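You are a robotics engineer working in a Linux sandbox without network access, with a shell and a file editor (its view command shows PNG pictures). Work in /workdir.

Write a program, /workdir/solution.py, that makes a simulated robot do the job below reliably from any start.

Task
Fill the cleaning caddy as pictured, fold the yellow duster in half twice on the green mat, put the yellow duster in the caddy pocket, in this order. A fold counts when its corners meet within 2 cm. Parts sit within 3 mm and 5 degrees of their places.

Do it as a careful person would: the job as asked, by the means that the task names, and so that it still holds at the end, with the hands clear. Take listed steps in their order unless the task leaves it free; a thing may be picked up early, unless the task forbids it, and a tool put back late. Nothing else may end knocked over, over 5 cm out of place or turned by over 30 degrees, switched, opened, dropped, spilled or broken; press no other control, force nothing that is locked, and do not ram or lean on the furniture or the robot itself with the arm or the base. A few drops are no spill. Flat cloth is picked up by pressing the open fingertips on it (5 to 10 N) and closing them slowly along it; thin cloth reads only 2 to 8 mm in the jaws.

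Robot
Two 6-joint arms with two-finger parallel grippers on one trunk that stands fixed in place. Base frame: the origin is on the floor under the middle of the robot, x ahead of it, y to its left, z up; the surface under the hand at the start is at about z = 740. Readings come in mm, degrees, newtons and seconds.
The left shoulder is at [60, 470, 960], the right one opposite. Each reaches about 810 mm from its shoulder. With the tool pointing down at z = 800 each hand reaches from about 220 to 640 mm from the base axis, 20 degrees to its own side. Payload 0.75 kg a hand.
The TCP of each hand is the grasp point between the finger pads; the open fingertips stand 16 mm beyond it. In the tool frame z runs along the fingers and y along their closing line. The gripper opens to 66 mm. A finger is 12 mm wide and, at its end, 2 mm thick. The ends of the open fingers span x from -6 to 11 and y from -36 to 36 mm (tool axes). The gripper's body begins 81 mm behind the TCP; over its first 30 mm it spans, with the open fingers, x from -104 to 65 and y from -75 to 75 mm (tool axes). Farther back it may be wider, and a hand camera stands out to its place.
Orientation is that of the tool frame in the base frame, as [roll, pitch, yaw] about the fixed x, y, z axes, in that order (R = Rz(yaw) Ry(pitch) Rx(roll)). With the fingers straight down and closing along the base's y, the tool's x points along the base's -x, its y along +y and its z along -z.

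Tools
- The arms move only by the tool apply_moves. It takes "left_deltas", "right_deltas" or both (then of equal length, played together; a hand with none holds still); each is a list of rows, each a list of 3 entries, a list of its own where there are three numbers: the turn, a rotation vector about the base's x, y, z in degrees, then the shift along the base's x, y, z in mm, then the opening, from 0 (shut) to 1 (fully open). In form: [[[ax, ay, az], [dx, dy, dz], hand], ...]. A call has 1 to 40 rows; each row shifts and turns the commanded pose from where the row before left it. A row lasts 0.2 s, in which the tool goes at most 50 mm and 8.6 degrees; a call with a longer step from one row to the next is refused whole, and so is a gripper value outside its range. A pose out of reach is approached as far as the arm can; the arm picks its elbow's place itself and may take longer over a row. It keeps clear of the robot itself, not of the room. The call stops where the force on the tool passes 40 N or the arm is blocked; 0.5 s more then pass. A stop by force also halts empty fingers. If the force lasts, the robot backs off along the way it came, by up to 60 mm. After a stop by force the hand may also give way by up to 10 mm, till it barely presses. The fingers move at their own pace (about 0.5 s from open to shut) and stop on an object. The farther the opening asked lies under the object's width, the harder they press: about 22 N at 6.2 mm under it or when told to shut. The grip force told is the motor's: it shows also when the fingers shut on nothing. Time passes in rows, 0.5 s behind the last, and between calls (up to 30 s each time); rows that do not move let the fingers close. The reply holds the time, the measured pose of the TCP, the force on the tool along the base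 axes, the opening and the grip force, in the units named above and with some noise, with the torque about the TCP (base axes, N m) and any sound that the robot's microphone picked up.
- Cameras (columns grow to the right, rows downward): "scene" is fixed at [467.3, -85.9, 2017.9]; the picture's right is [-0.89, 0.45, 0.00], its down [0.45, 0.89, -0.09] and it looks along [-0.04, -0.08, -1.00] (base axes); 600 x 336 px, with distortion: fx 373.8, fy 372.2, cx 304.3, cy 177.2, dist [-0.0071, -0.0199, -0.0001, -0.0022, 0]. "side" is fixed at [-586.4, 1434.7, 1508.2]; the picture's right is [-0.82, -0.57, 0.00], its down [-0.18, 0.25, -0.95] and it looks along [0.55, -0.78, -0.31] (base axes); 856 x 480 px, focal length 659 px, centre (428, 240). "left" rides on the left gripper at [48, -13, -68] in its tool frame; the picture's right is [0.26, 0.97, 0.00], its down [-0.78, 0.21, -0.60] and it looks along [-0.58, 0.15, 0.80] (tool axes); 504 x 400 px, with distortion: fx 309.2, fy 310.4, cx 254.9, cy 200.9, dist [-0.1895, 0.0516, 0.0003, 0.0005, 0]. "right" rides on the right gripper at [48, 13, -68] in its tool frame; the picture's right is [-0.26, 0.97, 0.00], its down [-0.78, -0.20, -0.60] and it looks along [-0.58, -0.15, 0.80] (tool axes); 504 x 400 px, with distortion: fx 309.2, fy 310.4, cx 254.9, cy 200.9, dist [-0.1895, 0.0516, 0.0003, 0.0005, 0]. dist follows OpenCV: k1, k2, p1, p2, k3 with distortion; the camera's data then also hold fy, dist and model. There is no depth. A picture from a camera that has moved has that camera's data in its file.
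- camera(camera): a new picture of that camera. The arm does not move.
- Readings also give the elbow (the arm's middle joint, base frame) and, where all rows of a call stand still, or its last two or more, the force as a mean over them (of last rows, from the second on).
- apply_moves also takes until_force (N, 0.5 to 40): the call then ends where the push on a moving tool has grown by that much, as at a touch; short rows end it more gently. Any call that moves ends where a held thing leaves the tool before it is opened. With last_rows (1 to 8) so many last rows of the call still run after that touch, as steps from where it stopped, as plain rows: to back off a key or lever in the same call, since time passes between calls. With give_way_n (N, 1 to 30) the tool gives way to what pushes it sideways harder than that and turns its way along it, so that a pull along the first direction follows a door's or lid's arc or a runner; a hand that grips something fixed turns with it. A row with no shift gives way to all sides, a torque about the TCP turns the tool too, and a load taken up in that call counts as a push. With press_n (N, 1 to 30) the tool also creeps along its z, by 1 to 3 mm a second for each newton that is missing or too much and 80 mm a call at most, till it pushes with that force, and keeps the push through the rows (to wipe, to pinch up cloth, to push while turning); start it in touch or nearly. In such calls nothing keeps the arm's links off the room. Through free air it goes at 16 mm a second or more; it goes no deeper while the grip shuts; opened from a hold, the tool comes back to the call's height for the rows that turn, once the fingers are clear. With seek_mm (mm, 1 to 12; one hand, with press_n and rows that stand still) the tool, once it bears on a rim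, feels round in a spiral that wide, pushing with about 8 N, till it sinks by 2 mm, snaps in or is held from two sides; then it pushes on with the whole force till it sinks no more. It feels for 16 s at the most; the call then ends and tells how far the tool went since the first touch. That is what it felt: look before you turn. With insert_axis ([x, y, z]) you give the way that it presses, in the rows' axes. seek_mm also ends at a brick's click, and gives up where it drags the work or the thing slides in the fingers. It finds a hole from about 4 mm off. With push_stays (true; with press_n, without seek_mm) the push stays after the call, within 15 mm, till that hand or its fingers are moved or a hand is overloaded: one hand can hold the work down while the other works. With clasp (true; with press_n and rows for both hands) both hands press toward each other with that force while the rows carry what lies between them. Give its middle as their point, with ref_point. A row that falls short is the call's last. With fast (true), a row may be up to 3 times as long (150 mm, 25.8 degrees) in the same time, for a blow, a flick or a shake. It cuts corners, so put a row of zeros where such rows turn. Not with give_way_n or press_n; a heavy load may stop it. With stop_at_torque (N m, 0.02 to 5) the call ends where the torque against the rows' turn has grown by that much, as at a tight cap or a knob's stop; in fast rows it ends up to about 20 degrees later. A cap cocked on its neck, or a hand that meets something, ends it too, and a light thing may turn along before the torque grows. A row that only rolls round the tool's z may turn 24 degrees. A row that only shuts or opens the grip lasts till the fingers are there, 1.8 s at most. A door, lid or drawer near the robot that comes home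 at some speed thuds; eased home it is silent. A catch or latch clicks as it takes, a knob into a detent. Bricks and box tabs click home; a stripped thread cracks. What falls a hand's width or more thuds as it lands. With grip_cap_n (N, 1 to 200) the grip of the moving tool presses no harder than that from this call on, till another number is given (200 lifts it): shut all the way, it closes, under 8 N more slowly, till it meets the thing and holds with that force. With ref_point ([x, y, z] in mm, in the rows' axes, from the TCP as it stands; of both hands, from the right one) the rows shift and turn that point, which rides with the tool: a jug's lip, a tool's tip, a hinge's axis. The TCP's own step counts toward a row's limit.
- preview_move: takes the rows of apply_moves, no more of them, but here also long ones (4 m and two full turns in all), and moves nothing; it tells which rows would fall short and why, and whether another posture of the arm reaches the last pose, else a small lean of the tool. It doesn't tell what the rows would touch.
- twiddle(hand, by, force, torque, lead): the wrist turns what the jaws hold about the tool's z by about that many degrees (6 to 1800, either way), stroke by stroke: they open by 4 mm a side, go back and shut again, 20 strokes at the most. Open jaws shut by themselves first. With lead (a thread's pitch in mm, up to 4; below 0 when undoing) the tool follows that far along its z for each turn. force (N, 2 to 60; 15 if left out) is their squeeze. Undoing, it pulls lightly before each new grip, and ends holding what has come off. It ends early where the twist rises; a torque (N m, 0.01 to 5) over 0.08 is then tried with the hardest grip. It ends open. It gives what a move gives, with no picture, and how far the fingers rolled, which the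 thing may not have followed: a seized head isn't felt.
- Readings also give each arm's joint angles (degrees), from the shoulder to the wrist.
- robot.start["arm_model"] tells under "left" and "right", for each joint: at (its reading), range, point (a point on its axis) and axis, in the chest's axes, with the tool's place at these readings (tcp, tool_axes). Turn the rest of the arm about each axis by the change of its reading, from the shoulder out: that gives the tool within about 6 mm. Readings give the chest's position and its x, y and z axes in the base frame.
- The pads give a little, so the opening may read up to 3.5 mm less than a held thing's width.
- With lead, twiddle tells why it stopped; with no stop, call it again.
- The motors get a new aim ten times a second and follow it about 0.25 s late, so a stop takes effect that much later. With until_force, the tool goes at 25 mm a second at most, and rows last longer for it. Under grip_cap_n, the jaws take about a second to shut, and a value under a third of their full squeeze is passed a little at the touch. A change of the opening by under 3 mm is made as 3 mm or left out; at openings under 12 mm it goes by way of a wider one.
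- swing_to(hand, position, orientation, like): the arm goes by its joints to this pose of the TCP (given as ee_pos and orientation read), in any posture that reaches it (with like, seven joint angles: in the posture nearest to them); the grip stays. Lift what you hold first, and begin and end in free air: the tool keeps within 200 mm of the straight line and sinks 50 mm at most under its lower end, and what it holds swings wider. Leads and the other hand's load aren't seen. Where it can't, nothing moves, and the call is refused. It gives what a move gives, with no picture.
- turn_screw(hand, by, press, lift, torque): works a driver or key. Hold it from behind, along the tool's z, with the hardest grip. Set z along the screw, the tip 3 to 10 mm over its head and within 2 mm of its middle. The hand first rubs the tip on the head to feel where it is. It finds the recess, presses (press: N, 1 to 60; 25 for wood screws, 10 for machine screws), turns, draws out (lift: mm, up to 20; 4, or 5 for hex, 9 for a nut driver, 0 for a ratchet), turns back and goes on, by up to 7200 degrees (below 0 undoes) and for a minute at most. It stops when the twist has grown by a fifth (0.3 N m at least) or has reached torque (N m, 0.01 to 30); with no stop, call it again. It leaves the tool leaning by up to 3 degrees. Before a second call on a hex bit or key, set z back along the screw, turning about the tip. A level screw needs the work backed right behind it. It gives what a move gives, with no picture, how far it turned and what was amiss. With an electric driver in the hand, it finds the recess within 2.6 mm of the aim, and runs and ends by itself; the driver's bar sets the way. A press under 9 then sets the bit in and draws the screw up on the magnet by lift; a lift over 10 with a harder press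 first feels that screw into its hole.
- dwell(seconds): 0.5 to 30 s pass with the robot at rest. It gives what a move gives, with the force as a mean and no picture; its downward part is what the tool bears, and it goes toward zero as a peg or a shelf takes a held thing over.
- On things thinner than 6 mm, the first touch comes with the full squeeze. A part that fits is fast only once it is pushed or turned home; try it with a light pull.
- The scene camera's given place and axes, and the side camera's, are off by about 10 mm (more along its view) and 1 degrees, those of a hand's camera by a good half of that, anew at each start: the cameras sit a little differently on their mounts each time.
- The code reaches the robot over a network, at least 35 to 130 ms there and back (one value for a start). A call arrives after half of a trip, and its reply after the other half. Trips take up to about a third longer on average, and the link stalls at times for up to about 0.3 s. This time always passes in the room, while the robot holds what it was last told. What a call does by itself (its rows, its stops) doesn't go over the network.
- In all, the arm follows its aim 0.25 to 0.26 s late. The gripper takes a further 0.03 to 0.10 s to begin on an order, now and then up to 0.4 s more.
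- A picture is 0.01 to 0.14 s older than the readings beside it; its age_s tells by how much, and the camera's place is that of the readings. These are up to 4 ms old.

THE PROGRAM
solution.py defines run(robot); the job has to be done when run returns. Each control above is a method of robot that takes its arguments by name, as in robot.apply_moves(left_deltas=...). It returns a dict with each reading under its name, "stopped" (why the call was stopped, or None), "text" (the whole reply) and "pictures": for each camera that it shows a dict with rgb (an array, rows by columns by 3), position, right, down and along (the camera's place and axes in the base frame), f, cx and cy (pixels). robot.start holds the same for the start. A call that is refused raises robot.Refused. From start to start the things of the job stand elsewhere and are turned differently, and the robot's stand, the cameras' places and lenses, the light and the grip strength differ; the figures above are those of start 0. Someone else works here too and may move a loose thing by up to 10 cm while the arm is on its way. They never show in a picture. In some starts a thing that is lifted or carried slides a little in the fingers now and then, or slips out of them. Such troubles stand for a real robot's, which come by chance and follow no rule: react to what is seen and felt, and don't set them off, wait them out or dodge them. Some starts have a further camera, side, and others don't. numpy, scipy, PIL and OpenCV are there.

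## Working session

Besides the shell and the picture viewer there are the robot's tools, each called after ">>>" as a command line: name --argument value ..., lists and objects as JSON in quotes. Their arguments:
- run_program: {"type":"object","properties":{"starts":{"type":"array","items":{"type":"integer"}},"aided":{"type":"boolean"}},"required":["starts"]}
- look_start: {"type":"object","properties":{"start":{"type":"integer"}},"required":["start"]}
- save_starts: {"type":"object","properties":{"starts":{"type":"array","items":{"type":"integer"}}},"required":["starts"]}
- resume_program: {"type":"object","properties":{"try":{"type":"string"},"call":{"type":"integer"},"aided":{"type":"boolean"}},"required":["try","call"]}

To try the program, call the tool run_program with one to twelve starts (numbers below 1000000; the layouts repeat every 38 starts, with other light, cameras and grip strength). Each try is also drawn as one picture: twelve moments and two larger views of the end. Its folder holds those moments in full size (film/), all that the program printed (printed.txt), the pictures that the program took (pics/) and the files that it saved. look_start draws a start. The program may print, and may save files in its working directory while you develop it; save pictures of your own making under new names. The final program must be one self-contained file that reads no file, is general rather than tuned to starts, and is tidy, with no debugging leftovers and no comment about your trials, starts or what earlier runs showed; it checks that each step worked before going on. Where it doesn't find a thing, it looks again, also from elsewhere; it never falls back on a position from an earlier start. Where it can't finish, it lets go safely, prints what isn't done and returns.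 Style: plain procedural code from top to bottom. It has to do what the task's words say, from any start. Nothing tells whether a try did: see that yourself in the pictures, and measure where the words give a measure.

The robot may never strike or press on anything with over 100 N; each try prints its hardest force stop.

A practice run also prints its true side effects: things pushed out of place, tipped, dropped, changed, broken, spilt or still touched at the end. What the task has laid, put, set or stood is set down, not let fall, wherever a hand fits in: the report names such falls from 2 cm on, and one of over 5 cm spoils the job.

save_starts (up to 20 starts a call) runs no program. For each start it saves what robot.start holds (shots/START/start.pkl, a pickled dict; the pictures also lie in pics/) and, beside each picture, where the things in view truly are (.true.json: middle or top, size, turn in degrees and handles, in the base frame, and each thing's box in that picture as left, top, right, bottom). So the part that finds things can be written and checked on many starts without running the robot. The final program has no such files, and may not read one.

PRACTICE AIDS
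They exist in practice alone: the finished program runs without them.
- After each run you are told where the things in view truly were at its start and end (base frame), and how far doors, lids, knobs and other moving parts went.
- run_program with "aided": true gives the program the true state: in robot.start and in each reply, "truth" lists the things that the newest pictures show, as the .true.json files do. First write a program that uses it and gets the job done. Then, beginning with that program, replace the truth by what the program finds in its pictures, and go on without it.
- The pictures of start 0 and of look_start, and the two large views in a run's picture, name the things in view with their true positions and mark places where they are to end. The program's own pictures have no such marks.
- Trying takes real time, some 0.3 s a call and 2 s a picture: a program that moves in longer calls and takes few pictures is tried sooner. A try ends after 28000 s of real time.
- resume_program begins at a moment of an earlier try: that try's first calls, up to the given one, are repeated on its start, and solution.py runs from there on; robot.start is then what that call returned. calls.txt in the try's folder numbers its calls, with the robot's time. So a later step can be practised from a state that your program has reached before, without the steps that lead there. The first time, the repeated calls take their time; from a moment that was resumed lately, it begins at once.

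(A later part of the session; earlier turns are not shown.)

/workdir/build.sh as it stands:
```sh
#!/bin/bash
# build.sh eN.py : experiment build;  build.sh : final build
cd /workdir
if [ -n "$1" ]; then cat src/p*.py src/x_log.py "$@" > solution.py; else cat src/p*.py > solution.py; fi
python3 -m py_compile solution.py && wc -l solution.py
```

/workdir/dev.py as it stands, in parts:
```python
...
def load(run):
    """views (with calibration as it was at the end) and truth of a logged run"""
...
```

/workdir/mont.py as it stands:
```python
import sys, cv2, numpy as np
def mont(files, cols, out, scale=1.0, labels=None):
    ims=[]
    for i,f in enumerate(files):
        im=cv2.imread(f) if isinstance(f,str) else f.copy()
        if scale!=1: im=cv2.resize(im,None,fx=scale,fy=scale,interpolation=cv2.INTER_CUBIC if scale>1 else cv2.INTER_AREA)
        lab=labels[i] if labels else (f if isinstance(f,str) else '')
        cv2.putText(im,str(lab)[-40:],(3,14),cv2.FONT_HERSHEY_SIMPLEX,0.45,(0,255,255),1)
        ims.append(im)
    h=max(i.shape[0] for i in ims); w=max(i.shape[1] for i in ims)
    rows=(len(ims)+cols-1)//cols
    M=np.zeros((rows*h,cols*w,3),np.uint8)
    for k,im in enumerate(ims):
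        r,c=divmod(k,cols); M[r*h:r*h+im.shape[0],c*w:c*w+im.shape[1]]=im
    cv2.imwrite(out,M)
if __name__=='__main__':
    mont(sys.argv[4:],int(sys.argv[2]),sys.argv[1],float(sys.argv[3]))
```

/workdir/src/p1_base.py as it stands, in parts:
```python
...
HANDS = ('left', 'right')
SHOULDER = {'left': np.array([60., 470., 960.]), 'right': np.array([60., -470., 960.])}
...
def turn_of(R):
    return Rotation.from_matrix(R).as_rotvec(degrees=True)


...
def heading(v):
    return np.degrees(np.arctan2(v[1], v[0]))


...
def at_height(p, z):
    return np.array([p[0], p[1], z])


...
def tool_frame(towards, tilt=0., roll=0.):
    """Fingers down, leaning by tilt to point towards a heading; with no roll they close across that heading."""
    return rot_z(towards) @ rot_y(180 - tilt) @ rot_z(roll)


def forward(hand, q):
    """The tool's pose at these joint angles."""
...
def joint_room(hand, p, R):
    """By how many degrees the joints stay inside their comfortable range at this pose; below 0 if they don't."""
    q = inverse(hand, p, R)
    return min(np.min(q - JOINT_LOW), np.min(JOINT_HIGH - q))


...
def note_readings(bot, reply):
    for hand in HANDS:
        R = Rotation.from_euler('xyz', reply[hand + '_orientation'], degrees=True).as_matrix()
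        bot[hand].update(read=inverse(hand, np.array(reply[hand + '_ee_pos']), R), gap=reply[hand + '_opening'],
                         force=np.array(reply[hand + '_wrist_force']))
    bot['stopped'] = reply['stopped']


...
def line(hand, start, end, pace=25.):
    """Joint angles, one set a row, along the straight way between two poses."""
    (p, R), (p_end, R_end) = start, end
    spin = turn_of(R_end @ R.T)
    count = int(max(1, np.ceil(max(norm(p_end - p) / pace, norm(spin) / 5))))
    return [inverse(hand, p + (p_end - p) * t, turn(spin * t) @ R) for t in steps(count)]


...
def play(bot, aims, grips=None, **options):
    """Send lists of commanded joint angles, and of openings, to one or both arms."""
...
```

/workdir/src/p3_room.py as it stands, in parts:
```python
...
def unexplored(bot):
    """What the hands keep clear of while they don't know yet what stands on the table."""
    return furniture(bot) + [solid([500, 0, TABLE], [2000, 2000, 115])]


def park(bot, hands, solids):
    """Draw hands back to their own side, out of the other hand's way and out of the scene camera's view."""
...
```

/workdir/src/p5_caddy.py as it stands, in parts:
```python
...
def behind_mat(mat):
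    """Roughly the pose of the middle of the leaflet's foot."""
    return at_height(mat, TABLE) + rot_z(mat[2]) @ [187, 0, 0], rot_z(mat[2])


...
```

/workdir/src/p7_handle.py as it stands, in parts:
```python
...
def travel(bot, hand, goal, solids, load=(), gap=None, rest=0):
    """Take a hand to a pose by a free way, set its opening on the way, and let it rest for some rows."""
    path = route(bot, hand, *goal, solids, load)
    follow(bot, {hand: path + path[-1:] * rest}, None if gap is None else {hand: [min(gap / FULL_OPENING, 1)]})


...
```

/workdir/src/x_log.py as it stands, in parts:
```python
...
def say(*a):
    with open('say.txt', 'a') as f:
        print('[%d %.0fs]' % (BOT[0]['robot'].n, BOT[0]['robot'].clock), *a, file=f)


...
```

>>> run_program --starts '[0,3,12,21]' --aided true

```text
start 0: the program ran to its end; ended at 226 s after 90 calls; force stops 0; side effects: care polish is still touched; picture: runs/009_start0/film.png
truly, at the start (base frame, mm): cleaning caddy middle [496.0, -529.0, 753.0], turned -92.0 degrees; contact spray can middle [306.0, 272.0, 792.0], turned -56.0 degrees; key polish bottle middle [548.0, 134.0, 788.0], turned 142.0 degrees; swab tube middle [579.0, 216.0, 782.0], turned -48.0 degrees; key brush middle [475.0, 73.0, 786.0], turned -59.0 degrees; head cleaner bottle middle [617.0, 140.0, 775.0], turned -5.0 degrees; fader grease pot middle [309.0, 60.0, 763.0], turned -157.0 degrees; dust blower middle [489.0, 254.0, 794.0], turned -165.0 degrees; cleaning cassette box middle [459.0, 160.0, 773.0], turned -109.0 degrees; screen wipes pack middle [415.0, 66.0, 770.0], turned -98.0 degrees; yellow duster middle [414.0, -217.0, 743.0], its own corners [[252.0, -90.0, 743.0], [285.0, -369.0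, 744.0], [567.0, -340.0, 743.0], [534.0, -61.0, 743.0]], 100% lying open; green mat top [410.0, -185.0, 742.0], turned -90.0 degrees; caddy pocket top [423.0, -527.0, 746.0], turned -92.0 degrees; modular synth middle [440.0, 705.0, 772.0], turned -90.0 degrees; yellow patch plug middle [337.0, 534.0, 745.0], turned -176.0 degrees; yellow patch plug middle [293.0, 534.0, 745.0], turned -177.0 degrees
truly, at the end (base frame, mm): cleaning caddy middle [496.0, -529.0, 753.0], turned -92.0 degrees; contact spray can middle [306.0, 272.0, 792.0], turned -56.0 degrees; key polish bottle middle [621.0, -494.0, 817.0], turned 27.0 degrees; swab tube middle [579.0, 216.0, 782.0], turned -48.0 degrees; key brush middle [475.0, 73.0, 786.0], turned -59.0 degrees; head cleaner bottle middle [617.0, 140.0, 775.0], turned -5.0 degrees; fader grease pot middle [309.0, 60.0, 763.0], turned -157.0 degrees; dust blower middle [489.0, 254.0, 794.0], turned -165.0 degrees; cleaning cassette box middle [459.0, 160.0, 773.0], turned -109.0 degrees; screen wipes pack middle [415.0, 66.0, 770.0], turned -98.0 degrees; yellow duster middle [414.0, -217.0, 743.0], its own corners [[252.0, -90.0, 743.0], [285.0, -369.0, 744.0], [567.0, -340.0, 743.0], [534.0, -61.0, 743.0]], 100% lying open; green mat top [410.0, -185.0, 742.0], turned -90.0 degrees; caddy pocket top [423.0, -527.0, 746.0], turned -92.0 degrees; caddy leaflet middle [692.0, -169.0, 873.0], turned -88.0 degrees; yellow patch plug middle [293.0, 534.0, 745.0], turned -177.0 degrees; modular synth middle [440.0, 705.0, 772.0], turned -90.0 degrees
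TROUBLE the key polish bottle is not in the hand

start 3: the program ran to its end; ended at 516 s after 244 calls; force stops 0; side effects: care grease is still touched; picture: runs/009_start3/film.png
truly, at the start (base frame, mm): cleaning caddy middle [471.0, -455.0, 753.0], turned 103.0 degrees; contact spray can middle [559.0, 207.0, 792.0], turned -19.0 degrees; key polish bottle middle [347.0, 202.0, 788.0], turned 78.0 degrees; swab tube middle [651.0, 319.0, 782.0], turned 174.0 degrees; key brush middle [601.0, 141.0, 786.0], turned 38.0 degrees; head cleaner bottle middle [280.0, 218.0, 775.0], turned 117.0 degrees; fader grease pot middle [336.0, 336.0, 763.0], turned -179.0 degrees; dust blower middle [642.0, 230.0, 794.0], turned -72.0 degrees; cleaning cassette box middle [528.0, 308.0, 773.0], turned -57.0 degrees; screen wipes pack middle [411.0, 190.0, 770.0], turned -113.0 degrees; yellow duster middle [470.0, -66.0, 743.0], its own corners [[320.0, 75.0, 743.0], [328.0, -206.0, 744.0], [612.0, -202.0, 743.0], [603.0, 79.0, 743.0]], 100% lying open; green mat top [460.0, -85.0, 742.0], turned -90.0 degrees; caddy pocket top [543.0, -438.0, 746.0], turned 103.0 degrees; modular synth middle [490.0, 805.0, 772.0], turned -90.0 degrees; yellow patch plug middle [387.0, 634.0, 745.0], turned -176.0 degrees; yellow patch plug middle [343.0, 634.0, 745.0], turned -177.0 degrees
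truly, at the end (base frame, mm): cleaning caddy middle [471.0, -455.0, 753.0], turned 103.0 degrees; contact spray can middle [346.0, -559.0, 798.0], turned -156.0 degrees; key polish bottle middle [333.0, -506.0, 794.0], turned 2.0 degrees; swab tube middle [322.0, -457.0, 788.0], turned -8.0 degrees; key brush middle [312.0, -413.0, 792.0], turned -38.0 degrees; head cleaner bottle middle [280.0, 218.0, 775.0], turned 117.0 degrees; fader grease pot middle [281.0, 139.0, 792.0], turned 151.0 degrees; dust blower middle [642.0, 230.0, 794.0], turned -72.0 degrees; cleaning cassette box middle [528.0, 308.0, 773.0], turned -57.0 degrees; screen wipes pack middle [411.0, 190.0, 770.0], turned -113.0 degrees; yellow duster middle [470.0, -66.0, 743.0], its own corners [[320.0, 75.0, 743.0], [328.0, -206.0, 744.0], [612.0, -202.0, 743.0], [603.0, 79.0, 743.0]], 100% lying open; green mat top [460.0, -85.0, 742.0], turned -90.0 degrees; caddy pocket top [543.0, -438.0, 746.0], turned 103.0 degrees; yellow patch plug middle [343.0, 634.0, 745.0], turned -177.0 degrees; yellow patch plug middle [387.0, 634.0, 745.0], turned -176.0 degrees; yellow patch lead middle [365.0, 537.0, 742.0]
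TROUBLE the fader grease pot cannot be put there as it is held

start 12: the program ran to its end; ended at 257 s after 111 calls; force stops 0; side effects: none; picture: runs/009_start12/film.png
truly, at the start (base frame, mm): cleaning caddy middle [472.0, -394.0, 753.0], turned -102.0 degrees; contact spray can middle [317.0, 220.0, 794.0], turned -133.0 degrees; key polish bottle middle [495.0, 256.0, 788.0], turned -109.0 degrees; swab tube middle [379.0, 246.0, 782.0], turned 180.0 degrees; key brush middle [718.0, 295.0, 786.0], turned -171.0 degrees; head cleaner bottle middle [291.0, 109.0, 777.0], turned -91.0 degrees; fader grease pot middle [570.0, 417.0, 763.0], turned 29.0 degrees; dust blower middle [582.0, 340.0, 794.0], turned 8.0 degrees; cleaning cassette box middle [410.0, 349.0, 773.0], turned -80.0 degrees; screen wipes pack middle [350.0, 369.0, 770.0], turned -87.0 degrees; yellow duster middle [448.0, 17.0, 743.0], its own corners [[297.0, 157.0, 743.0], [307.0, -124.0, 744.0], [591.0, -118.0, 743.0], [580.0, 163.0, 743.0]], 100% lying open; green mat top [460.0, 15.0, 742.0], turned -90.0 degrees; caddy pocket top [400.0, -378.0, 746.0], turned -102.0 degrees
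truly, at the end (base frame, mm): cleaning caddy middle [472.0, -394.0, 753.0], turned -102.0 degrees; contact spray can middle [317.0, 220.0, 794.0], turned -133.0 degrees; key polish bottle middle [619.0, -406.0, 794.0], turned 162.0 degrees; swab tube middle [379.0, 246.0, 782.0], turned 180.0 degrees; key brush middle [718.0, 295.0, 786.0], turned -171.0 degrees; head cleaner bottle middle [291.0, 109.0, 777.0], turned -91.0 degrees; fader grease pot middle [570.0, 417.0, 763.0], turned 29.0 degrees; dust blower middle [582.0, 340.0, 794.0], turned 8.0 degrees; cleaning cassette box middle [410.0, 349.0, 773.0], turned -80.0 degrees; screen wipes pack middle [350.0, 369.0, 770.0], turned -87.0 degrees; yellow duster middle [448.0, 17.0, 743.0], its own corners [[297.0, 157.0, 743.0], [307.0, -124.0, 744.0], [591.0, -118.0, 743.0], [580.0, 163.0, 743.0]], 100% lying open; green mat top [460.0, 15.0, 742.0], turned -90.0 degrees; caddy pocket top [400.0, -378.0, 746.0], turned -102.0 degrees; orange patch lead middle [455.0, 562.0, 742.0]; teal band t-shirt middle [521.0, -795.0, 742.0], its own corners (two of the hem, then the upper outer ends) [[290.0, -962.0, 742.0], [290.0, -629.0, 742.0], [636.0, -543.0, 743.0], [636.0, -1047.0, 743.0]], the middle of its top edge [724.0, -795.0, 742.0], 100% lying open; caddy leaflet middle [744.0, 15.0, 873.0], turned -90.0 degrees
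TROUBLE the contact spray can is not where it was

start 21: the program ran to its end; ended at 363 s after 181 calls; force stops 0; side effects: none; picture: runs/009_start21/film.png
truly, at the start (base frame, mm): cleaning caddy middle [486.0, -427.0, 753.0], turned -94.0 degrees; contact spray can middle [410.0, 150.0, 792.0], turned 178.0 degrees; key polish bottle middle [485.0, 193.0, 788.0], turned -97.0 degrees; swab tube middle [319.0, 159.0, 782.0], turned -90.0 degrees; key brush middle [543.0, 143.0, 786.0], turned -118.0 degrees; head cleaner bottle middle [592.0, 263.0, 775.0], turned 72.0 degrees; fader grease pot middle [524.0, 309.0, 763.0], turned -44.0 degrees; dust blower middle [610.0, 194.0, 794.0], turned 91.0 degrees; cleaning cassette box middle [434.0, 292.0, 773.0], turned -50.0 degrees; screen wipes pack middle [748.0, 195.0, 770.0], turned -109.0 degrees; yellow duster middle [475.0, -102.0, 743.0], its own corners [[311.0, 23.0, 743.0], [348.0, -256.0, 744.0], [630.0, -223.0, 743.0], [593.0, 56.0, 743.0]], 100% lying open; green mat top [460.0, -85.0, 742.0], turned -90.0 degrees; caddy pocket top [413.0, -422.0, 746.0], turned -94.0 degrees; yellow patch plug middle [343.0, 634.0, 745.0], turned -177.0 degrees; yellow patch plug middle [387.0, 634.0, 745.0], turned -176.0 degrees; orange patch plug middle [433.0, 559.0, 745.0], turned -177.0 degrees
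truly, at the end (base frame, mm): cleaning caddy middle [486.0, -427.0, 753.0], turned -94.0 degrees; contact spray can middle [637.0, -365.0, 798.0], turned 54.0 degrees; key polish bottle middle [633.0, -419.0, 794.0], turned 154.0 degrees; swab tube middle [319.0, 159.0, 782.0], turned -90.0 degrees; key brush middle [626.0, -514.0, 792.0], turned 148.0 degrees; head cleaner bottle middle [592.0, 263.0, 775.0], turned 72.0 degrees; fader grease pot middle [524.0, 309.0, 763.0], turned -44.0 degrees; dust blower middle [610.0, 194.0, 794.0], turned 91.0 degrees; cleaning cassette box middle [434.0, 292.0, 773.0], turned -50.0 degrees; screen wipes pack middle [748.0, 195.0, 770.0], turned -109.0 degrees; yellow duster middle [475.0, -102.0, 743.0], its own corners [[311.0, 23.0, 743.0], [348.0, -256.0, 744.0], [630.0, -223.0, 743.0], [593.0, 56.0, 743.0]], 100% lying open; green mat top [460.0, -85.0, 742.0], turned -90.0 degrees; caddy pocket top [413.0, -422.0, 746.0], turned -94.0 degrees; yellow patch plug middle [343.0, 634.0, 745.0], turned -177.0 degrees; yellow patch plug middle [387.0, 634.0, 745.0], turned -176.0 degrees; yellow patch lead middle [365.0, 537.0, 742.0]
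TROUBLE the swab tube is not where it was
```

```bash
cd /workdir; cat v/o1 v/o2 | grep -n ' x'; wc -l v/o1 v/o2; cat runs/009_start3/say.txt | cut -c1-170; for s in 0 12 21; do echo; tail -7 runs/009_start$s/say.txt| cut -c1-170; done
```

```text
  19 v/o1
  19 v/o2
  38 total
[2 2s] /workdir/runs/009_start3 True 2
[47 113s] cal 0.11 [457.3 -87.9   0.1] leaflet [637.9 -80.1 740. ] caddy 0.84
[51 127s] caddy [ 468.4 -458.2  765.8] 720 0.8930555555555556 TRUTH [-0.2 -0.2] tilt 0
[59 139s]    pin key polish bottle [344.7 198.6 740. ] n 141 share 0.90 score 0.48 TRUTH [ 0.8 -0.3] tilt 0
[59 139s]    pin contact spray can [557.4 203.7 740.2] n 495 share 0.79 score 0.65 TRUTH [ 1.4 -0.4] tilt 0
[59 139s]    pin key brush [600.4 136.3 740.2] n 343 share 0.85 score 0.67 TRUTH [ 2.3 -1.9] tilt 0
[59 139s]    pin swab tube [648.5 316.5 740. ] n 335 share 0.91 score 0.53 TRUTH [0.6 0.3] tilt 0
[59 139s]    pin fader grease pot [333.4 333.5 739.9] n 198 share 0.94 score 0.53 TRUTH [0.6 0.6] tilt 0
[59 139s]    pin head cleaner bottle [276.8 214.6 740. ] n 206 share 0.83 score 0.42 TRUTH [-0.1 -0.2] tilt 0
[59 139s]    pin dust blower [641.6 226.9 740.3] n 389 share 0.91 score 0.65 TRUTH [ 2.7 -0.3] tilt 0
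[59 139s]    pin screen wipes pack [407.8 186.5 740. ] n 168 share 0.97 score 0.60 TRUTH [-0.2 -0.5] tilt 0
[59 139s]    pin cleaning cassette box [525.  305.1 740.4] n 569 share 0.92 score 0.77 TRUTH [0.2 0. ] tilt 0
[59 139s] == key polish bottle
[61 157s]    pin key polish bottle [344.3 199.3 740. ] n 135 share 0.81 score 0.49 TRUTH [0.4 0.4] tilt 0
[67 165s]    grip left key polish bottle tilt 0 [ 2.5  0.  42. ] off [ 1.3 -1.5  0.4] None
[72 173s]    held key polish bottle gap 38.9 [ 0.2 -0.3 -2.3] [-0.5 -0.5 -0.1] n 61 share 0.67
[73 176s]    set key polish bottle [302.3   4.1 742. ] off [-0.9  0.3  1.8] [0.8 0.9 9.9] None
[78 193s]    pin key polish bottle [301.4   4.1 741.9] n 136 share 0.76 score 0.52 TRUTH [0.2 0.2] tilt 0
[84 200s]    grip right key polish bottle tilt 0 [ 2.5  0.  56. ] off [-0.6  0.2 -2.1] None
[89 210s]    held key polish bottle gap 38.9 [-1.3  0.4  0.5] [-0.2  1.1  0. ] n 83 share 0.66
[89 210s]    caddy [0.  0.7 0.2] n 103 share 0.92
[90 212s]    rim off [ 0.4 -0.5  0.4] [ 0.2 -0.2 -0.2]
[94 215s]    settled [ 0.5 -0.4  0.5]
[96 217s]    in? [-0.6  0.1 13.4] [ 1.5 -0.6  1.6] None
[97 219s]    down [-0.2  0.7 -1.1] [-0.7  0.1  4.6] None
[100 224s] == contact spray can
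[102 233s]    pin contact spray can [557.2 204.2 739.9] n 144 share 0.76 score 0.59 TRUTH [ 1.3 -0. ] tilt 0
[108 240s]    grip left contact spray can tilt 10 [ 2.5  0.  44.4] off [-1.5  0.9 -5.1] None
[113 249s]    held contact spray can gap 33.6 [-0.8 -0.3  1.3] [ 0.3 -1.2 -0. ] n 34 share 0.47
[114 251s]    set contact spray can [302.3   4.1 742. ] off [-0.5  0.9 -0.5] [0.9 1.5 1.5] None
[119 268s]    pin contact spray can [300.3   6.8 741.9] n 144 share 0.83 score 0.54 TRUTH [ 0.2 -0.1] tilt 0
[125 274s]    grip right contact spray can tilt 0 [ 2.5  0.  67. ] off [-0.4  0.3  0.4] None
[130 287s]    held contact spray can gap 33.6 [-1.7 -0.1 -0.1] [ 0.   0.6 -0. ] n 64 share 0.67
[130 287s]    caddy [0.1 0.3 0.1] n 80 share 1.00
[131 289s]    rim off [-0.4 -2.9  0.3] [ 0.1  0.1 -0.7]
[135 292s]    settled [0.7 0.1 0.3]
[137 294s]    in? [ 0.2 -0.3 13.5] [0.1 0.4 2.2] None
[138 296s]    down [ 0.3  0.3 -1.3] [0.6 0.1 3.5] None
[141 302s] == key brush
[143 309s]    pin key brush [598.9 138.2 739.9] n 113 share 0.72 score 0.65 TRUTH [ 0.9 -0. ] tilt 0
[149 316s]    grip left key brush tilt 20 [ 2.3  0.  76.9] off [ 4.6 -1.   1.6] None
[154 325s]    held key brush gap 20.9 [ 1.1 -0.1 -0.3] [ 0.4  0.4 -0.2] n 66 share 0.77
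[155 327s]    set key brush [302.3 -43.9 742. ] off [ 0.3  0.5 -0.2] [ 0.7 -1.   2. ] None
[160 345s]    pin key brush [302.2 -44.3 742. ] n 100 share 0.72 score 0.40 TRUTH [-0.   0.8] tilt 0
[163 349s]    grip right key brush tilt 0 [ 2.5  0.  76. ] off [ 0.4 -0.1 -0.4] None
[168 358s]    held key brush gap 20.6 [-0.1 -0.1 -0.1] [ 0.3  0.1 -0. ] n 46 share 0.91
[168 358s]    caddy [-0.1  0.3  0. ] n 36 share 0.94
[169 360s]    rim off [-0.9 -1.1 -0.3] [-0.1 -0.1 -0.1]
[173 363s]    settled [-0.6  0.2 -0.4]
[175 365s]    in? [ 0.5  1.6 12.6] [ 0.8 -0.9  4.1] None
[176 366s]    down [ 1.3  1.3 -0.6] [-0.2 -0.3  8.9] None
[179 372s] == swab tube
[181 385s]    pin swab tube [648.6 316.4 739.8] n 108 share 0.90 score 0.55 TRUTH [0.7 0.2] tilt 0
[187 393s]    grip left swab tube tilt 20 [ 2.3  0.  42.9] off [-0.4  1.  -0.5] None
[192 404s]    held swab tube gap 28.3 [-0.2  0.  -1.7] [-0.1 -0.6  0. ] n 39 share 0.79
[193 406s]    set swab tube [302.3 -43.9 742. ] off [0.3 1.  0.3] [-4.6  9.8  8.3] None
[198 423s]    pin swab tube [302.4 -43.6 741.8] n 107 share 0.67 score 0.39 TRUTH [0.2 0.5] tilt 0
[204 430s]    grip right swab tube tilt 0 [ 2.5  0.  59. ] off [ 0.2 -1.2 -0.9] None
[209 442s]    held swab tube gap 28.3 [-0.1  0.1 -1. ] [-0.2  0.6  0. ] n 32 share 0.88
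[209 442s]    caddy [0.4 0.4 0.4] n 54 share 1.00
[210 444s]    rim off [ 0.8 -1.2  0.7] [ 0.1 -0.1  0.2]
[214 447s]    settled [ 0.1  1.1 -0.3]
[216 449s]    in? [-0.7  1.  13.1] [ 0.9 -0.3  3.4] None
[217 450s]    down [-0.5  0.9 -0.1] [-1.3  0.5 12.1] None
[220 460s] == fader grease pot
[222 472s]    pin fader grease pot [333.2 333.5 739.9] n 97 share 0.90 score 0.48 TRUTH [0.4 0.6] tilt 0
[224 475s]    grip left fader grease pot tilt 0 [ 2.5  0.  38. ] off [ 0.5 -0.1  0.7] None
[229 484s]    held fader grease pot gap 41.5 [0.5 0.2 0.3] [ 0.  -0.1  0. ] n 61 share 0.77
[230 487s]    set fader grease pot [278.3 136.1 740. ] off [ 0.6  0.7 -1. ] [0.  0.3 5.5] None
[235 504s]    pin fader grease pot [278.1 136.1 739.7] n 100 share 0.79 score 0.63 TRUTH [0.1 1.2] tilt 0
[241 511s]    grip right fader grease pot tilt 20 [ 2.3  0.  43.9] off [-1.2 -1.6 -6.1] None
[244 516s] TROUBLE the fader grease pot cannot be put there as it is held

[61 170s]    pin key polish bottle [549.6 133.  740. ] n 141 share 0.67 score 0.56 TRUTH [1.7 0.2] tilt 0
[67 177s]    grip left key polish bottle tilt 10 [ 2.5  0.  42.4] off [-1.2  1.7 -4.3] None
[72 186s]    held key polish bottle gap 38.8 [-1.6  0.1 -1.4] [-0.   0.2  0. ] n 37 share 0.70
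[73 187s]    set key polish bottle [219.6  37.5 740. ] off [-2.6 -1.5 42.8] [-0.4 -0.1  2.8] None
[78 205s]    pin key polish bottle [214.2  38.6 740. ] n 141 share 0.65 score 0.47 TRUTH [0.1 1.5] tilt 0
[84 212s]    grip right key polish bottle tilt 10 [ 2.5  0.  56.4] off [-0.9 -4.  44.4] None
[90 226s] TROUBLE the key polish bottle is not in the hand

[99 236s]    rim off [-0.6  1.1 -2.6] [-0.1 -0.   0.2]
[103 239s]    settled [-1.2  1.4 -2.8]
[105 240s]    in? [-0.4 -0.1 13.7] [-6.2 -0.6  1.4] None
[106 242s]    down [ 1.1 -0.2  1.8] [0.2 1.  1.2] None
[109 247s] == contact spray can
[111 256s]    pin contact spray can [317.9 217.  740. ] n 142 share 0.39 score 0.47 TRUTH [ 0.3 -1.1] tilt 4
[111 256s] TROUBLE the contact spray can is not where it was

[168 340s]    rim off [-0.8 -0.3  3.6] [-0.3 -0.3 -0. ]
[172 344s]    settled [-0.1 -1.8  2.6]
[174 346s]    in? [-0.4 -0.5 10.8] [1.4 0.3 2.5] None
[175 347s]    down [-0.4 -0.4 -1.9] [ 0.2 -0.6  5.3] None
[178 352s] == swab tube
[181 363s]    pin swab tube [328.4 132.7 739.9] n 107 share 0.27 score -0.01 TRUTH [  7.9 -25.8] tilt 0
[181 363s] TROUBLE the swab tube is not where it was
```

```bash
cd /workdir; grep -h "swab" runs/009_start21/say.txt | cut -c1-150; grep -h " grip \| set \|settled" runs/009_start{12,21}/say.txt | cut -c1-150; cat > t_ctl.py <<'E'
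from dev import *
run,h,a,b=sys.argv[1],sys.argv[2],int(sys.argv[3]),int(sys.argv[4])
L=pickle.load(open(f'runs/{run}/log.pkl','rb')); b0={x:{} for x in HANDS}; last=None
for e in L:
    if e['call']=='camera': continue
    note_readings(b0,e['reply']); r=b0[h]['read']
    if a<=e['n']<=b and h+'_deltas' in e['kw']:
        aim=e['bot'][h]['aim']; print(e['n'],len(e['kw'][h+'_deltas']),'daim',aim-last[0],'dread',r-last[1],'lead',aim-r)
    if 'bot' in e: last=(e['bot'][h]['aim'],r)
print(r)
E
python3 t_ctl.py 009_start3 left 103 108;python3 t_ctl.py 009_start3 right 131 138; python3 t_ctl.py 009_start3 right 236 241
```

```text
[60 144s]    pin swab tube [329.1 134.3 740. ] n 48 share 0.73 score 0.42 TRUTH [  8.6 -24.2] tilt 0
[178 352s] == swab tube
[181 363s]    pin swab tube [328.4 132.7 739.9] n 107 share 0.27 score -0.01 TRUTH [  7.9 -25.8] tilt 0
[181 363s] TROUBLE the swab tube is not where it was
[76 190s]    grip left key polish bottle tilt 10 [ 2.5  0.  42.4] off [-0.6  0.5 -2.5] None
[82 201s]    set key polish bottle [340. -16. 744.] off [ 1.9 -0.2  0.5] [-1.   2.   3.3] None
[93 224s]    grip right key polish bottle tilt 10 [ 2.5  0.  56.4] off [-1.1 -0.7 -1.7] None
[103 239s]    settled [-1.2  1.4 -2.8]
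[68 168s]    grip left key polish bottle tilt 0 [ 2.5  0.  42. ] off [-1.6 -0.1 -2.9] None
[74 181s]    set key polish bottle [308.   55.4 742. ] off [-1.5  0.6  1.8] [-3.9  6.5  9.1] None
[85 204s]    grip right key polish bottle tilt 10 [ 2.5  0.  56.4] off [-1.3 -2.1 -6.4] None
[95 219s]    settled [-0.8 -1.3 -1.1]
[110 242s]    grip right contact spray can tilt 40 [ 1.9  0.  91.6] off [ 0.5 -1.4 -3.8] None
[120 259s]    settled [-1.  -0.5 -1.9]
[134 281s]    grip left key brush tilt 10 [ 2.5  0.  76.4] off [-1.1 -0.9 -3. ] None
[140 292s]    set key brush [308.  -40.6 742. ] off [ 1.1 -3.2  2.3] [ 0.7 -1.3  2.7] None
[147 313s]    grip right key brush tilt 10 [ 2.5  0.  76.4] off [-0.9 -0.5  0.1] None
[157 330s]    settled [ 1.1 -0.2 -0.1]
[163 336s]    settled [ 0.1  0.  -0.3]
[172 344s]    settled [-0.1 -1.8  2.6]
103 2 daim [  0.45   8.16 -16.46  -0.35   8.86   1.75] dread [  0.23   7.82 -15.42   0.04   7.81   1.48] lead [ 0.17 -0.02 -1.6  -0.05  0.61  0.16]
104 8 daim [  0.22   8.53   6.73   0.73 -14.45  -1.25] dread [  0.41   8.97   5.04   0.3  -13.75  -0.46] lead [-0.01 -0.46  0.09  0.38 -0.09 -0.62]
105 1 daim [-0.48 -1.18 -1.92  0.03  1.05 -0.52] dread [-0.04  0.   -0.88  0.05  0.86 -0.84] lead [-0.45 -1.65 -0.96  0.36  0.1  -0.3 ]
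106 1 daim [ 0.    0.    1.69  0.   -0.7   0.78] dread [-0.11 -0.1   0.36  0.17 -0.08  0.57] lead [-0.34 -1.55  0.37  0.19 -0.52 -0.08]
107 1 daim [-0.03 -0.34  0.28 -0.27 -0.42 -0.46] dread [ 0.01  0.09  0.14 -0.33 -0.34  0.11] lead [-0.38 -1.98  0.51  0.25 -0.6  -0.65]
108 1 daim [ 0.   -0.43  0.14  0.27 -0.08 -0.35] dread [-0.03 -0.09  0.52  0.09 -0.54 -0.78] lead [-0.35 -2.33  0.13  0.43 -0.14 -0.22]
[-34.27 -19.71 118.06  -2.81  80.39  -0.8 ]
131 4 daim [ 0.68  1.35  1.69 -1.13 -2.22  1.77] dread [ 0.37  1.44  1.48 -1.01 -1.99  1.82] lead [ 0.47 -0.01 -0.17 -0.35 -0.15  0.34]
132 1 daim [ 0.6  -2.28  0.21 -0.12 -0.23 -0.7 ] dread [ 0.46 -1.08  0.28 -0.13 -0.32 -0.86] lead [ 0.61 -1.21 -0.24 -0.34 -0.06  0.49]
133 1 daim [ 0.13  2.19 -1.03  0.    0.31  0.66] dread [ 0.28  1.02 -0.19 -0.06  0.    0.83] lead [ 0.46 -0.04 -1.08 -0.28  0.24  0.32]
134 1 daim [-0.44 -1.2   0.96  0.58  0.    0.  ] dread [-0.23  0.08 -0.03  0.51  0.03 -0.19] lead [ 0.25 -1.32 -0.09 -0.2   0.22  0.51]
135 1 daim [ 0.3  -0.11  0.   -0.57 -0.   -0.01] dread [ 0.18 -0.08  0.02 -0.51  0.12  0.15] lead [ 0.37 -1.36 -0.11 -0.26  0.1   0.35]
137 6 daim [-0.22  2.84  0.52  0.   -2.3   0.1 ] dread [-0.    1.63  0.34 -0.28 -1.62  0.08] lead [ 0.15 -0.15  0.08  0.02 -0.59  0.37]
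138 4 daim [ 0.01  2.36  0.64 -0.02 -3.    0.1 ] dread [-0.08  2.32  0.77  0.3  -3.23 -0.15] lead [ 0.23 -0.11 -0.06 -0.3  -0.35  0.62]
[68.69 58.14 44.98  5.33 56.84 -8.76]
236 3 daim [  0.11  14.57 -27.45  -0.62  11.7    0.52] dread [  0.12  14.32 -26.46  -0.54  10.95   0.62] lead [-0.05 -0.05 -2.08 -0.12  0.71 -0.23]
237 5 daim [-0.32  3.82  2.71  0.05 -5.29 -0.08] dread [-0.17  4.41  0.77 -0.04 -3.91 -0.03] lead [-0.19 -0.65 -0.15 -0.02 -0.67 -0.28]
238 1 daim [-0.13 -0.99  0.    0.02 -0.63 -0.  ] dread [-0.   -0.05  0.43 -0.15 -1.21  0.21] lead [-0.32 -1.58 -0.58  0.15 -0.09 -0.49]
239 1 daim [ 0.    0.   -1.94  0.18  1.38 -0.36] dread [-0.05 -0.1  -1.39  0.16  1.11 -0.14] lead [-0.26 -1.48 -1.13  0.17  0.18 -0.7 ]
240 1 daim [ 0.   -0.44  1.94  0.   -0.8  -0.22] dread [-0.02  0.11  0.79  0.17 -0.26 -0.63] lead [-0.24 -2.04  0.01  0.   -0.35 -0.29]
241 1 daim [ 0.   -0.56  0.16 -0.26 -0.27  0.47] dread [ 0.02 -0.1   0.33 -0.22 -0.37  0.41] lead [-0.26 -2.5  -0.16 -0.04 -0.25 -0.23]
[68.69 58.14 44.98  5.33 56.84 -8.76]
```

```bash
cd /workdir; cat > e3.py <<'E'
def experiment(bot):
    h='right'; bot.update(leaflet=behind_mat(np.array([400., 0, 0]))); S=unexplored(bot); robot=bot['robot']
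    park(bot,HANDS,S)
    out=[]
    for P,tilt in (([620,-480,900],10),([330,-500,900],0),([330,40,900],20)):
        P=np.array(P,float); R=tool_frame(heading(P-SHOULDER[h]),tilt)
        travel(bot,h,(P,R),S); a=bot[h]; rec=[(robot.clock,a['aim'].copy(),a['read'].copy())]
        def step(d,rows=1):
            play(bot,{h:[a['aim']+d*(i+1)/rows for i in range(rows)]}); rec.append((robot.clock,a['aim'].copy(),a['read'].copy()))
        w=np.array([.5,1,1,.6,.6,.6])
        for i in range(5): step(0*w)
        for i in range(14): step(-.3*w)
        for i in range(3): step(0*w)
        for i in range(14): step(.3*w)
        for i in range(3): step(0*w)
        step(-5*w,3)
        for i in range(4): step(0*w)
        step(5*w,3)
        for i in range(4): step(0*w)
        out.append(rec)
    pickle.dump(out,open('id.pkl','wb'))
    # keep-out map
    p0,R0=forward(h,a['aim']); res=[]
    for y in (40,-100,-250,-470):
        for x in (180,200,220,240,260,280,300):
            for tilt in (0,30):
                P=np.array([x,y,760.]); R=tool_frame(heading(P-SHOULDER[h]),tilt)
                if joint_room(h,P,R)<1: continue
                q=at_height(P,900)
                r=robot.preview_move(right_deltas=[[turn_of(R@R0.T).tolist(),(q-p0).tolist(),1.]]+[[[0,0,0],[0,0,-20],1.]]*7)
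                say(x,y,tilt,r['text'][:260].replace('\n',' '))
E
./build.sh e3.py
```

```text
1401 solution.py
```

>>> run_program --starts '[3,21]'

```text
start 3: the program ran to its end; ended at 149 s after 186 calls; force stops 0; side effects: none; picture: runs/010_start3/film.png
truly, at the start (base frame, mm): cleaning caddy middle [471.0, -455.0, 753.0], turned 103.0 degrees; contact spray can middle [559.0, 207.0, 792.0], turned -19.0 degrees; key polish bottle middle [347.0, 202.0, 788.0], turned 78.0 degrees; swab tube middle [651.0, 319.0, 782.0], turned 174.0 degrees; key brush middle [601.0, 141.0, 786.0], turned 38.0 degrees; head cleaner bottle middle [280.0, 218.0, 775.0], turned 117.0 degrees; fader grease pot middle [336.0, 336.0, 763.0], turned -179.0 degrees; dust blower middle [642.0, 230.0, 794.0], turned -72.0 degrees; cleaning cassette box middle [528.0, 308.0, 773.0], turned -57.0 degrees; screen wipes pack middle [411.0, 190.0, 770.0], turned -113.0 degrees; yellow duster middle [470.0, -66.0, 743.0], its own corners [[320.0, 75.0, 743.0], [328.0, -206.0, 744.0], [612.0, -202.0, 743.0], [603.0, 79.0, 743.0]], 100% lying open; green mat top [460.0, -85.0, 742.0], turned -90.0 degrees; caddy pocket top [543.0, -438.0, 746.0], turned 103.0 degrees; modular synth middle [490.0, 805.0, 772.0], turned -90.0 degrees; yellow patch plug middle [387.0, 634.0, 745.0], turned -176.0 degrees; yellow patch plug middle [343.0, 634.0, 745.0], turned -177.0 degrees
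truly, at the end (base frame, mm): cleaning caddy middle [471.0, -455.0, 753.0], turned 103.0 degrees; contact spray can middle [559.0, 207.0, 792.0], turned -19.0 degrees; key polish bottle middle [347.0, 202.0, 788.0], turned 78.0 degrees; swab tube middle [651.0, 319.0, 782.0], turned 174.0 degrees; key brush middle [601.0, 141.0, 786.0], turned 38.0 degrees; head cleaner bottle middle [280.0, 218.0, 775.0], turned 117.0 degrees; fader grease pot middle [336.0, 336.0, 763.0], turned -179.0 degrees; dust blower middle [642.0, 230.0, 794.0], turned -72.0 degrees; cleaning cassette box middle [528.0, 308.0, 773.0], turned -57.0 degrees; screen wipes pack middle [411.0, 190.0, 770.0], turned -113.0 degrees; yellow duster middle [470.0, -66.0, 743.0], its own corners [[320.0, 75.0, 743.0], [328.0, -206.0, 744.0], [612.0, -202.0, 743.0], [603.0, 79.0, 743.0]], 100% lying open; green mat top [460.0, -85.0, 742.0], turned -90.0 degrees; caddy pocket top [543.0, -438.0, 746.0], turned 103.0 degrees; yellow patch plug middle [343.0, 634.0, 745.0], turned -177.0 degrees; yellow patch plug middle [387.0, 634.0, 745.0], turned -176.0 degrees; yellow patch lead middle [365.0, 537.0, 742.0]

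start 21: the program ran to its end; ended at 148 s after 186 calls; force stops 0; side effects: none; picture: runs/010_start21/film.png
truly, at the start (base frame, mm): cleaning caddy middle [486.0, -427.0, 753.0], turned -94.0 degrees; contact spray can middle [410.0, 150.0, 792.0], turned 178.0 degrees; key polish bottle middle [485.0, 193.0, 788.0], turned -97.0 degrees; swab tube middle [319.0, 159.0, 782.0], turned -90.0 degrees; key brush middle [543.0, 143.0, 786.0], turned -118.0 degrees; head cleaner bottle middle [592.0, 263.0, 775.0], turned 72.0 degrees; fader grease pot middle [524.0, 309.0, 763.0], turned -44.0 degrees; dust blower middle [610.0, 194.0, 794.0], turned 91.0 degrees; cleaning cassette box middle [434.0, 292.0, 773.0], turned -50.0 degrees; screen wipes pack middle [748.0, 195.0, 770.0], turned -109.0 degrees; yellow duster middle [475.0, -102.0, 743.0], its own corners [[311.0, 23.0, 743.0], [348.0, -256.0, 744.0], [630.0, -223.0, 743.0], [593.0, 56.0, 743.0]], 100% lying open; green mat top [460.0, -85.0, 742.0], turned -90.0 degrees; caddy pocket top [413.0, -422.0, 746.0], turned -94.0 degrees; yellow patch plug middle [343.0, 634.0, 745.0], turned -177.0 degrees; yellow patch plug middle [387.0, 634.0, 745.0], turned -176.0 degrees; orange patch plug middle [433.0, 559.0, 745.0], turned -177.0 degrees
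truly, at the end (base frame, mm): cleaning caddy middle [486.0, -427.0, 753.0], turned -94.0 degrees; contact spray can middle [410.0, 150.0, 792.0], turned 178.0 degrees; key polish bottle middle [485.0, 193.0, 788.0], turned -97.0 degrees; swab tube middle [319.0, 159.0, 782.0], turned -90.0 degrees; key brush middle [543.0, 143.0, 786.0], turned -118.0 degrees; head cleaner bottle middle [592.0, 263.0, 775.0], turned 72.0 degrees; fader grease pot middle [524.0, 309.0, 763.0], turned -44.0 degrees; dust blower middle [610.0, 194.0, 794.0], turned 91.0 degrees; cleaning cassette box middle [434.0, 292.0, 773.0], turned -50.0 degrees; screen wipes pack middle [748.0, 195.0, 770.0], turned -109.0 degrees; yellow duster middle [475.0, -102.0, 743.0], its own corners [[311.0, 23.0, 743.0], [348.0, -256.0, 744.0], [630.0, -223.0, 743.0], [593.0, 56.0, 743.0]], 100% lying open; green mat top [460.0, -85.0, 742.0], turned -90.0 degrees; caddy pocket top [413.0, -422.0, 746.0], turned -94.0 degrees; yellow patch plug middle [343.0, 634.0, 745.0], turned -177.0 degrees; yellow patch plug middle [387.0, 634.0, 745.0], turned -176.0 degrees; yellow patch lead middle [365.0, 537.0, 742.0]
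```

```bash
cd /workdir; cat > t1.py <<'E'
from dev import *
ims=[]
for s in (3,21):
    out=pickle.load(open(f'runs/010_start{s}/id.pkl','rb'))
    for rec in out:
        A=np.array([r[1] for r in rec]); Q=np.array([r[2] for r in rec]); im=np.full((260,6*300,3),255,np.uint8)
        for j in range(6):
            x=(np.arange(len(A))*5.6+j*300+5).astype(int)
            for v in np.arange(-3,2.1,.5): cv2.line(im,(j*300,int(100-v*50)),(j*300+290,int(100-v*50)),(200,200,200) if v else (0,0,0),1)
            for d,c in (((A-Q)[:,j],(0,0,255)),((A[:,j]-A[0,j])/3,(255,0,0)),((Q[:,j]-A[0,j])/3,(0,150,0))):
                pts=np.c_[x,(100-d*50)].astype(np.int32); cv2.polylines(im,[pts],False,c,1,cv2.LINE_AA)
        ims.append(im)
mont(ims,1,'v/a.png',1,['']*6)
E
python3 t1.py; cut -c1-230 runs/010_start3/say.txt | awk 'NR<=3'; cut -d' ' -f3- runs/010_start3/say.txt | cut -c1-100 | head -50
```

```text
[154 145s] 180 40 0 right hand would fall short: row 4, 5, 6, 7, 8 (row 4: the arm would meet the robot's body; short by 15.0 mm and 0.0 degrees; no clear posture reaches the last pose from here)
[155 145s] 180 40 30 right hand would fall short: row 4, 5, 6, 7, 8 (row 4: the arm would meet the robot's body; short by 17.0 mm and 0.0 degrees; no clear posture reaches the last pose from here)
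[156 145s] 200 40 0 right hand would fall short: row 4, 5, 6, 7, 8 (row 4: the arm would meet the robot's body; short by 15.0 mm and 0.0 degrees; no clear posture reaches the last pose from here)
180 40 0 right hand would fall short: row 4, 5, 6, 7, 8 (row 4: the arm would meet the robot's body;
180 40 30 right hand would fall short: row 4, 5, 6, 7, 8 (row 4: the arm would meet the robot's body
200 40 0 right hand would fall short: row 4, 5, 6, 7, 8 (row 4: the arm would meet the robot's body;
200 40 30 right hand would fall short: row 4, 5, 6, 7, 8 (row 4: the arm would meet the robot's body
220 40 0 right hand would fall short: row 5, 6, 7, 8 (row 5: the arm would meet the robot's body; sh
220 40 30 right hand would fall short: row 5, 6, 7, 8 (row 5: the arm would meet the robot's body; s
240 40 0 right hand would fall short: row 7, 8 (row 7: the arm would meet the robot's body; short by
240 40 30 right hand would fall short: row 6, 7, 8 (row 6: the arm would meet the robot's body; shor
260 40 0 every row is in reach
260 40 30 right hand would fall short: row 8 (row 8: the arm would meet the robot's body; short by 2
280 40 0 every row is in reach
280 40 30 every row is in reach
300 40 0 every row is in reach
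300 40 30 every row is in reach
180 -100 0 right hand would fall short: row 4, 5, 6, 7, 8 (row 4: the arm would meet the robot's bod
200 -100 0 right hand would fall short: row 4, 5, 6, 7, 8 (row 4: the arm would meet the robot's bod
220 -100 0 right hand would fall short: row 5, 6, 7, 8 (row 5: the arm would meet the robot's body; 
240 -100 0 right hand would fall short: row 7, 8 (row 7: the arm would meet the robot's body; short 
260 -100 0 every row is in reach
280 -100 0 every row is in reach
300 -100 0 every row is in reach
180 -250 0 right hand would fall short: row 4, 5, 6, 7, 8 (row 4: the arm would meet the robot's bod
200 -250 0 right hand would fall short: row 4, 5, 6, 7, 8 (row 4: the arm would meet the robot's bod
220 -250 0 right hand would fall short: row 5, 6, 7, 8 (row 5: the arm would meet the robot's body; 
240 -250 0 right hand would fall short: row 7, 8 (row 7: the arm would meet the robot's body; short 
260 -250 0 every row is in reach
280 -250 0 every row is in reach
300 -250 0 every row is in reach
220 -470 0 right hand would fall short: row 6, 7, 8 (row 6: the arm would meet the robot's body; sho
240 -470 0 every row is in reach
260 -470 0 every row is in reach
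280 -470 0 every row is in reach
300 -470 0 every row is in reach
```

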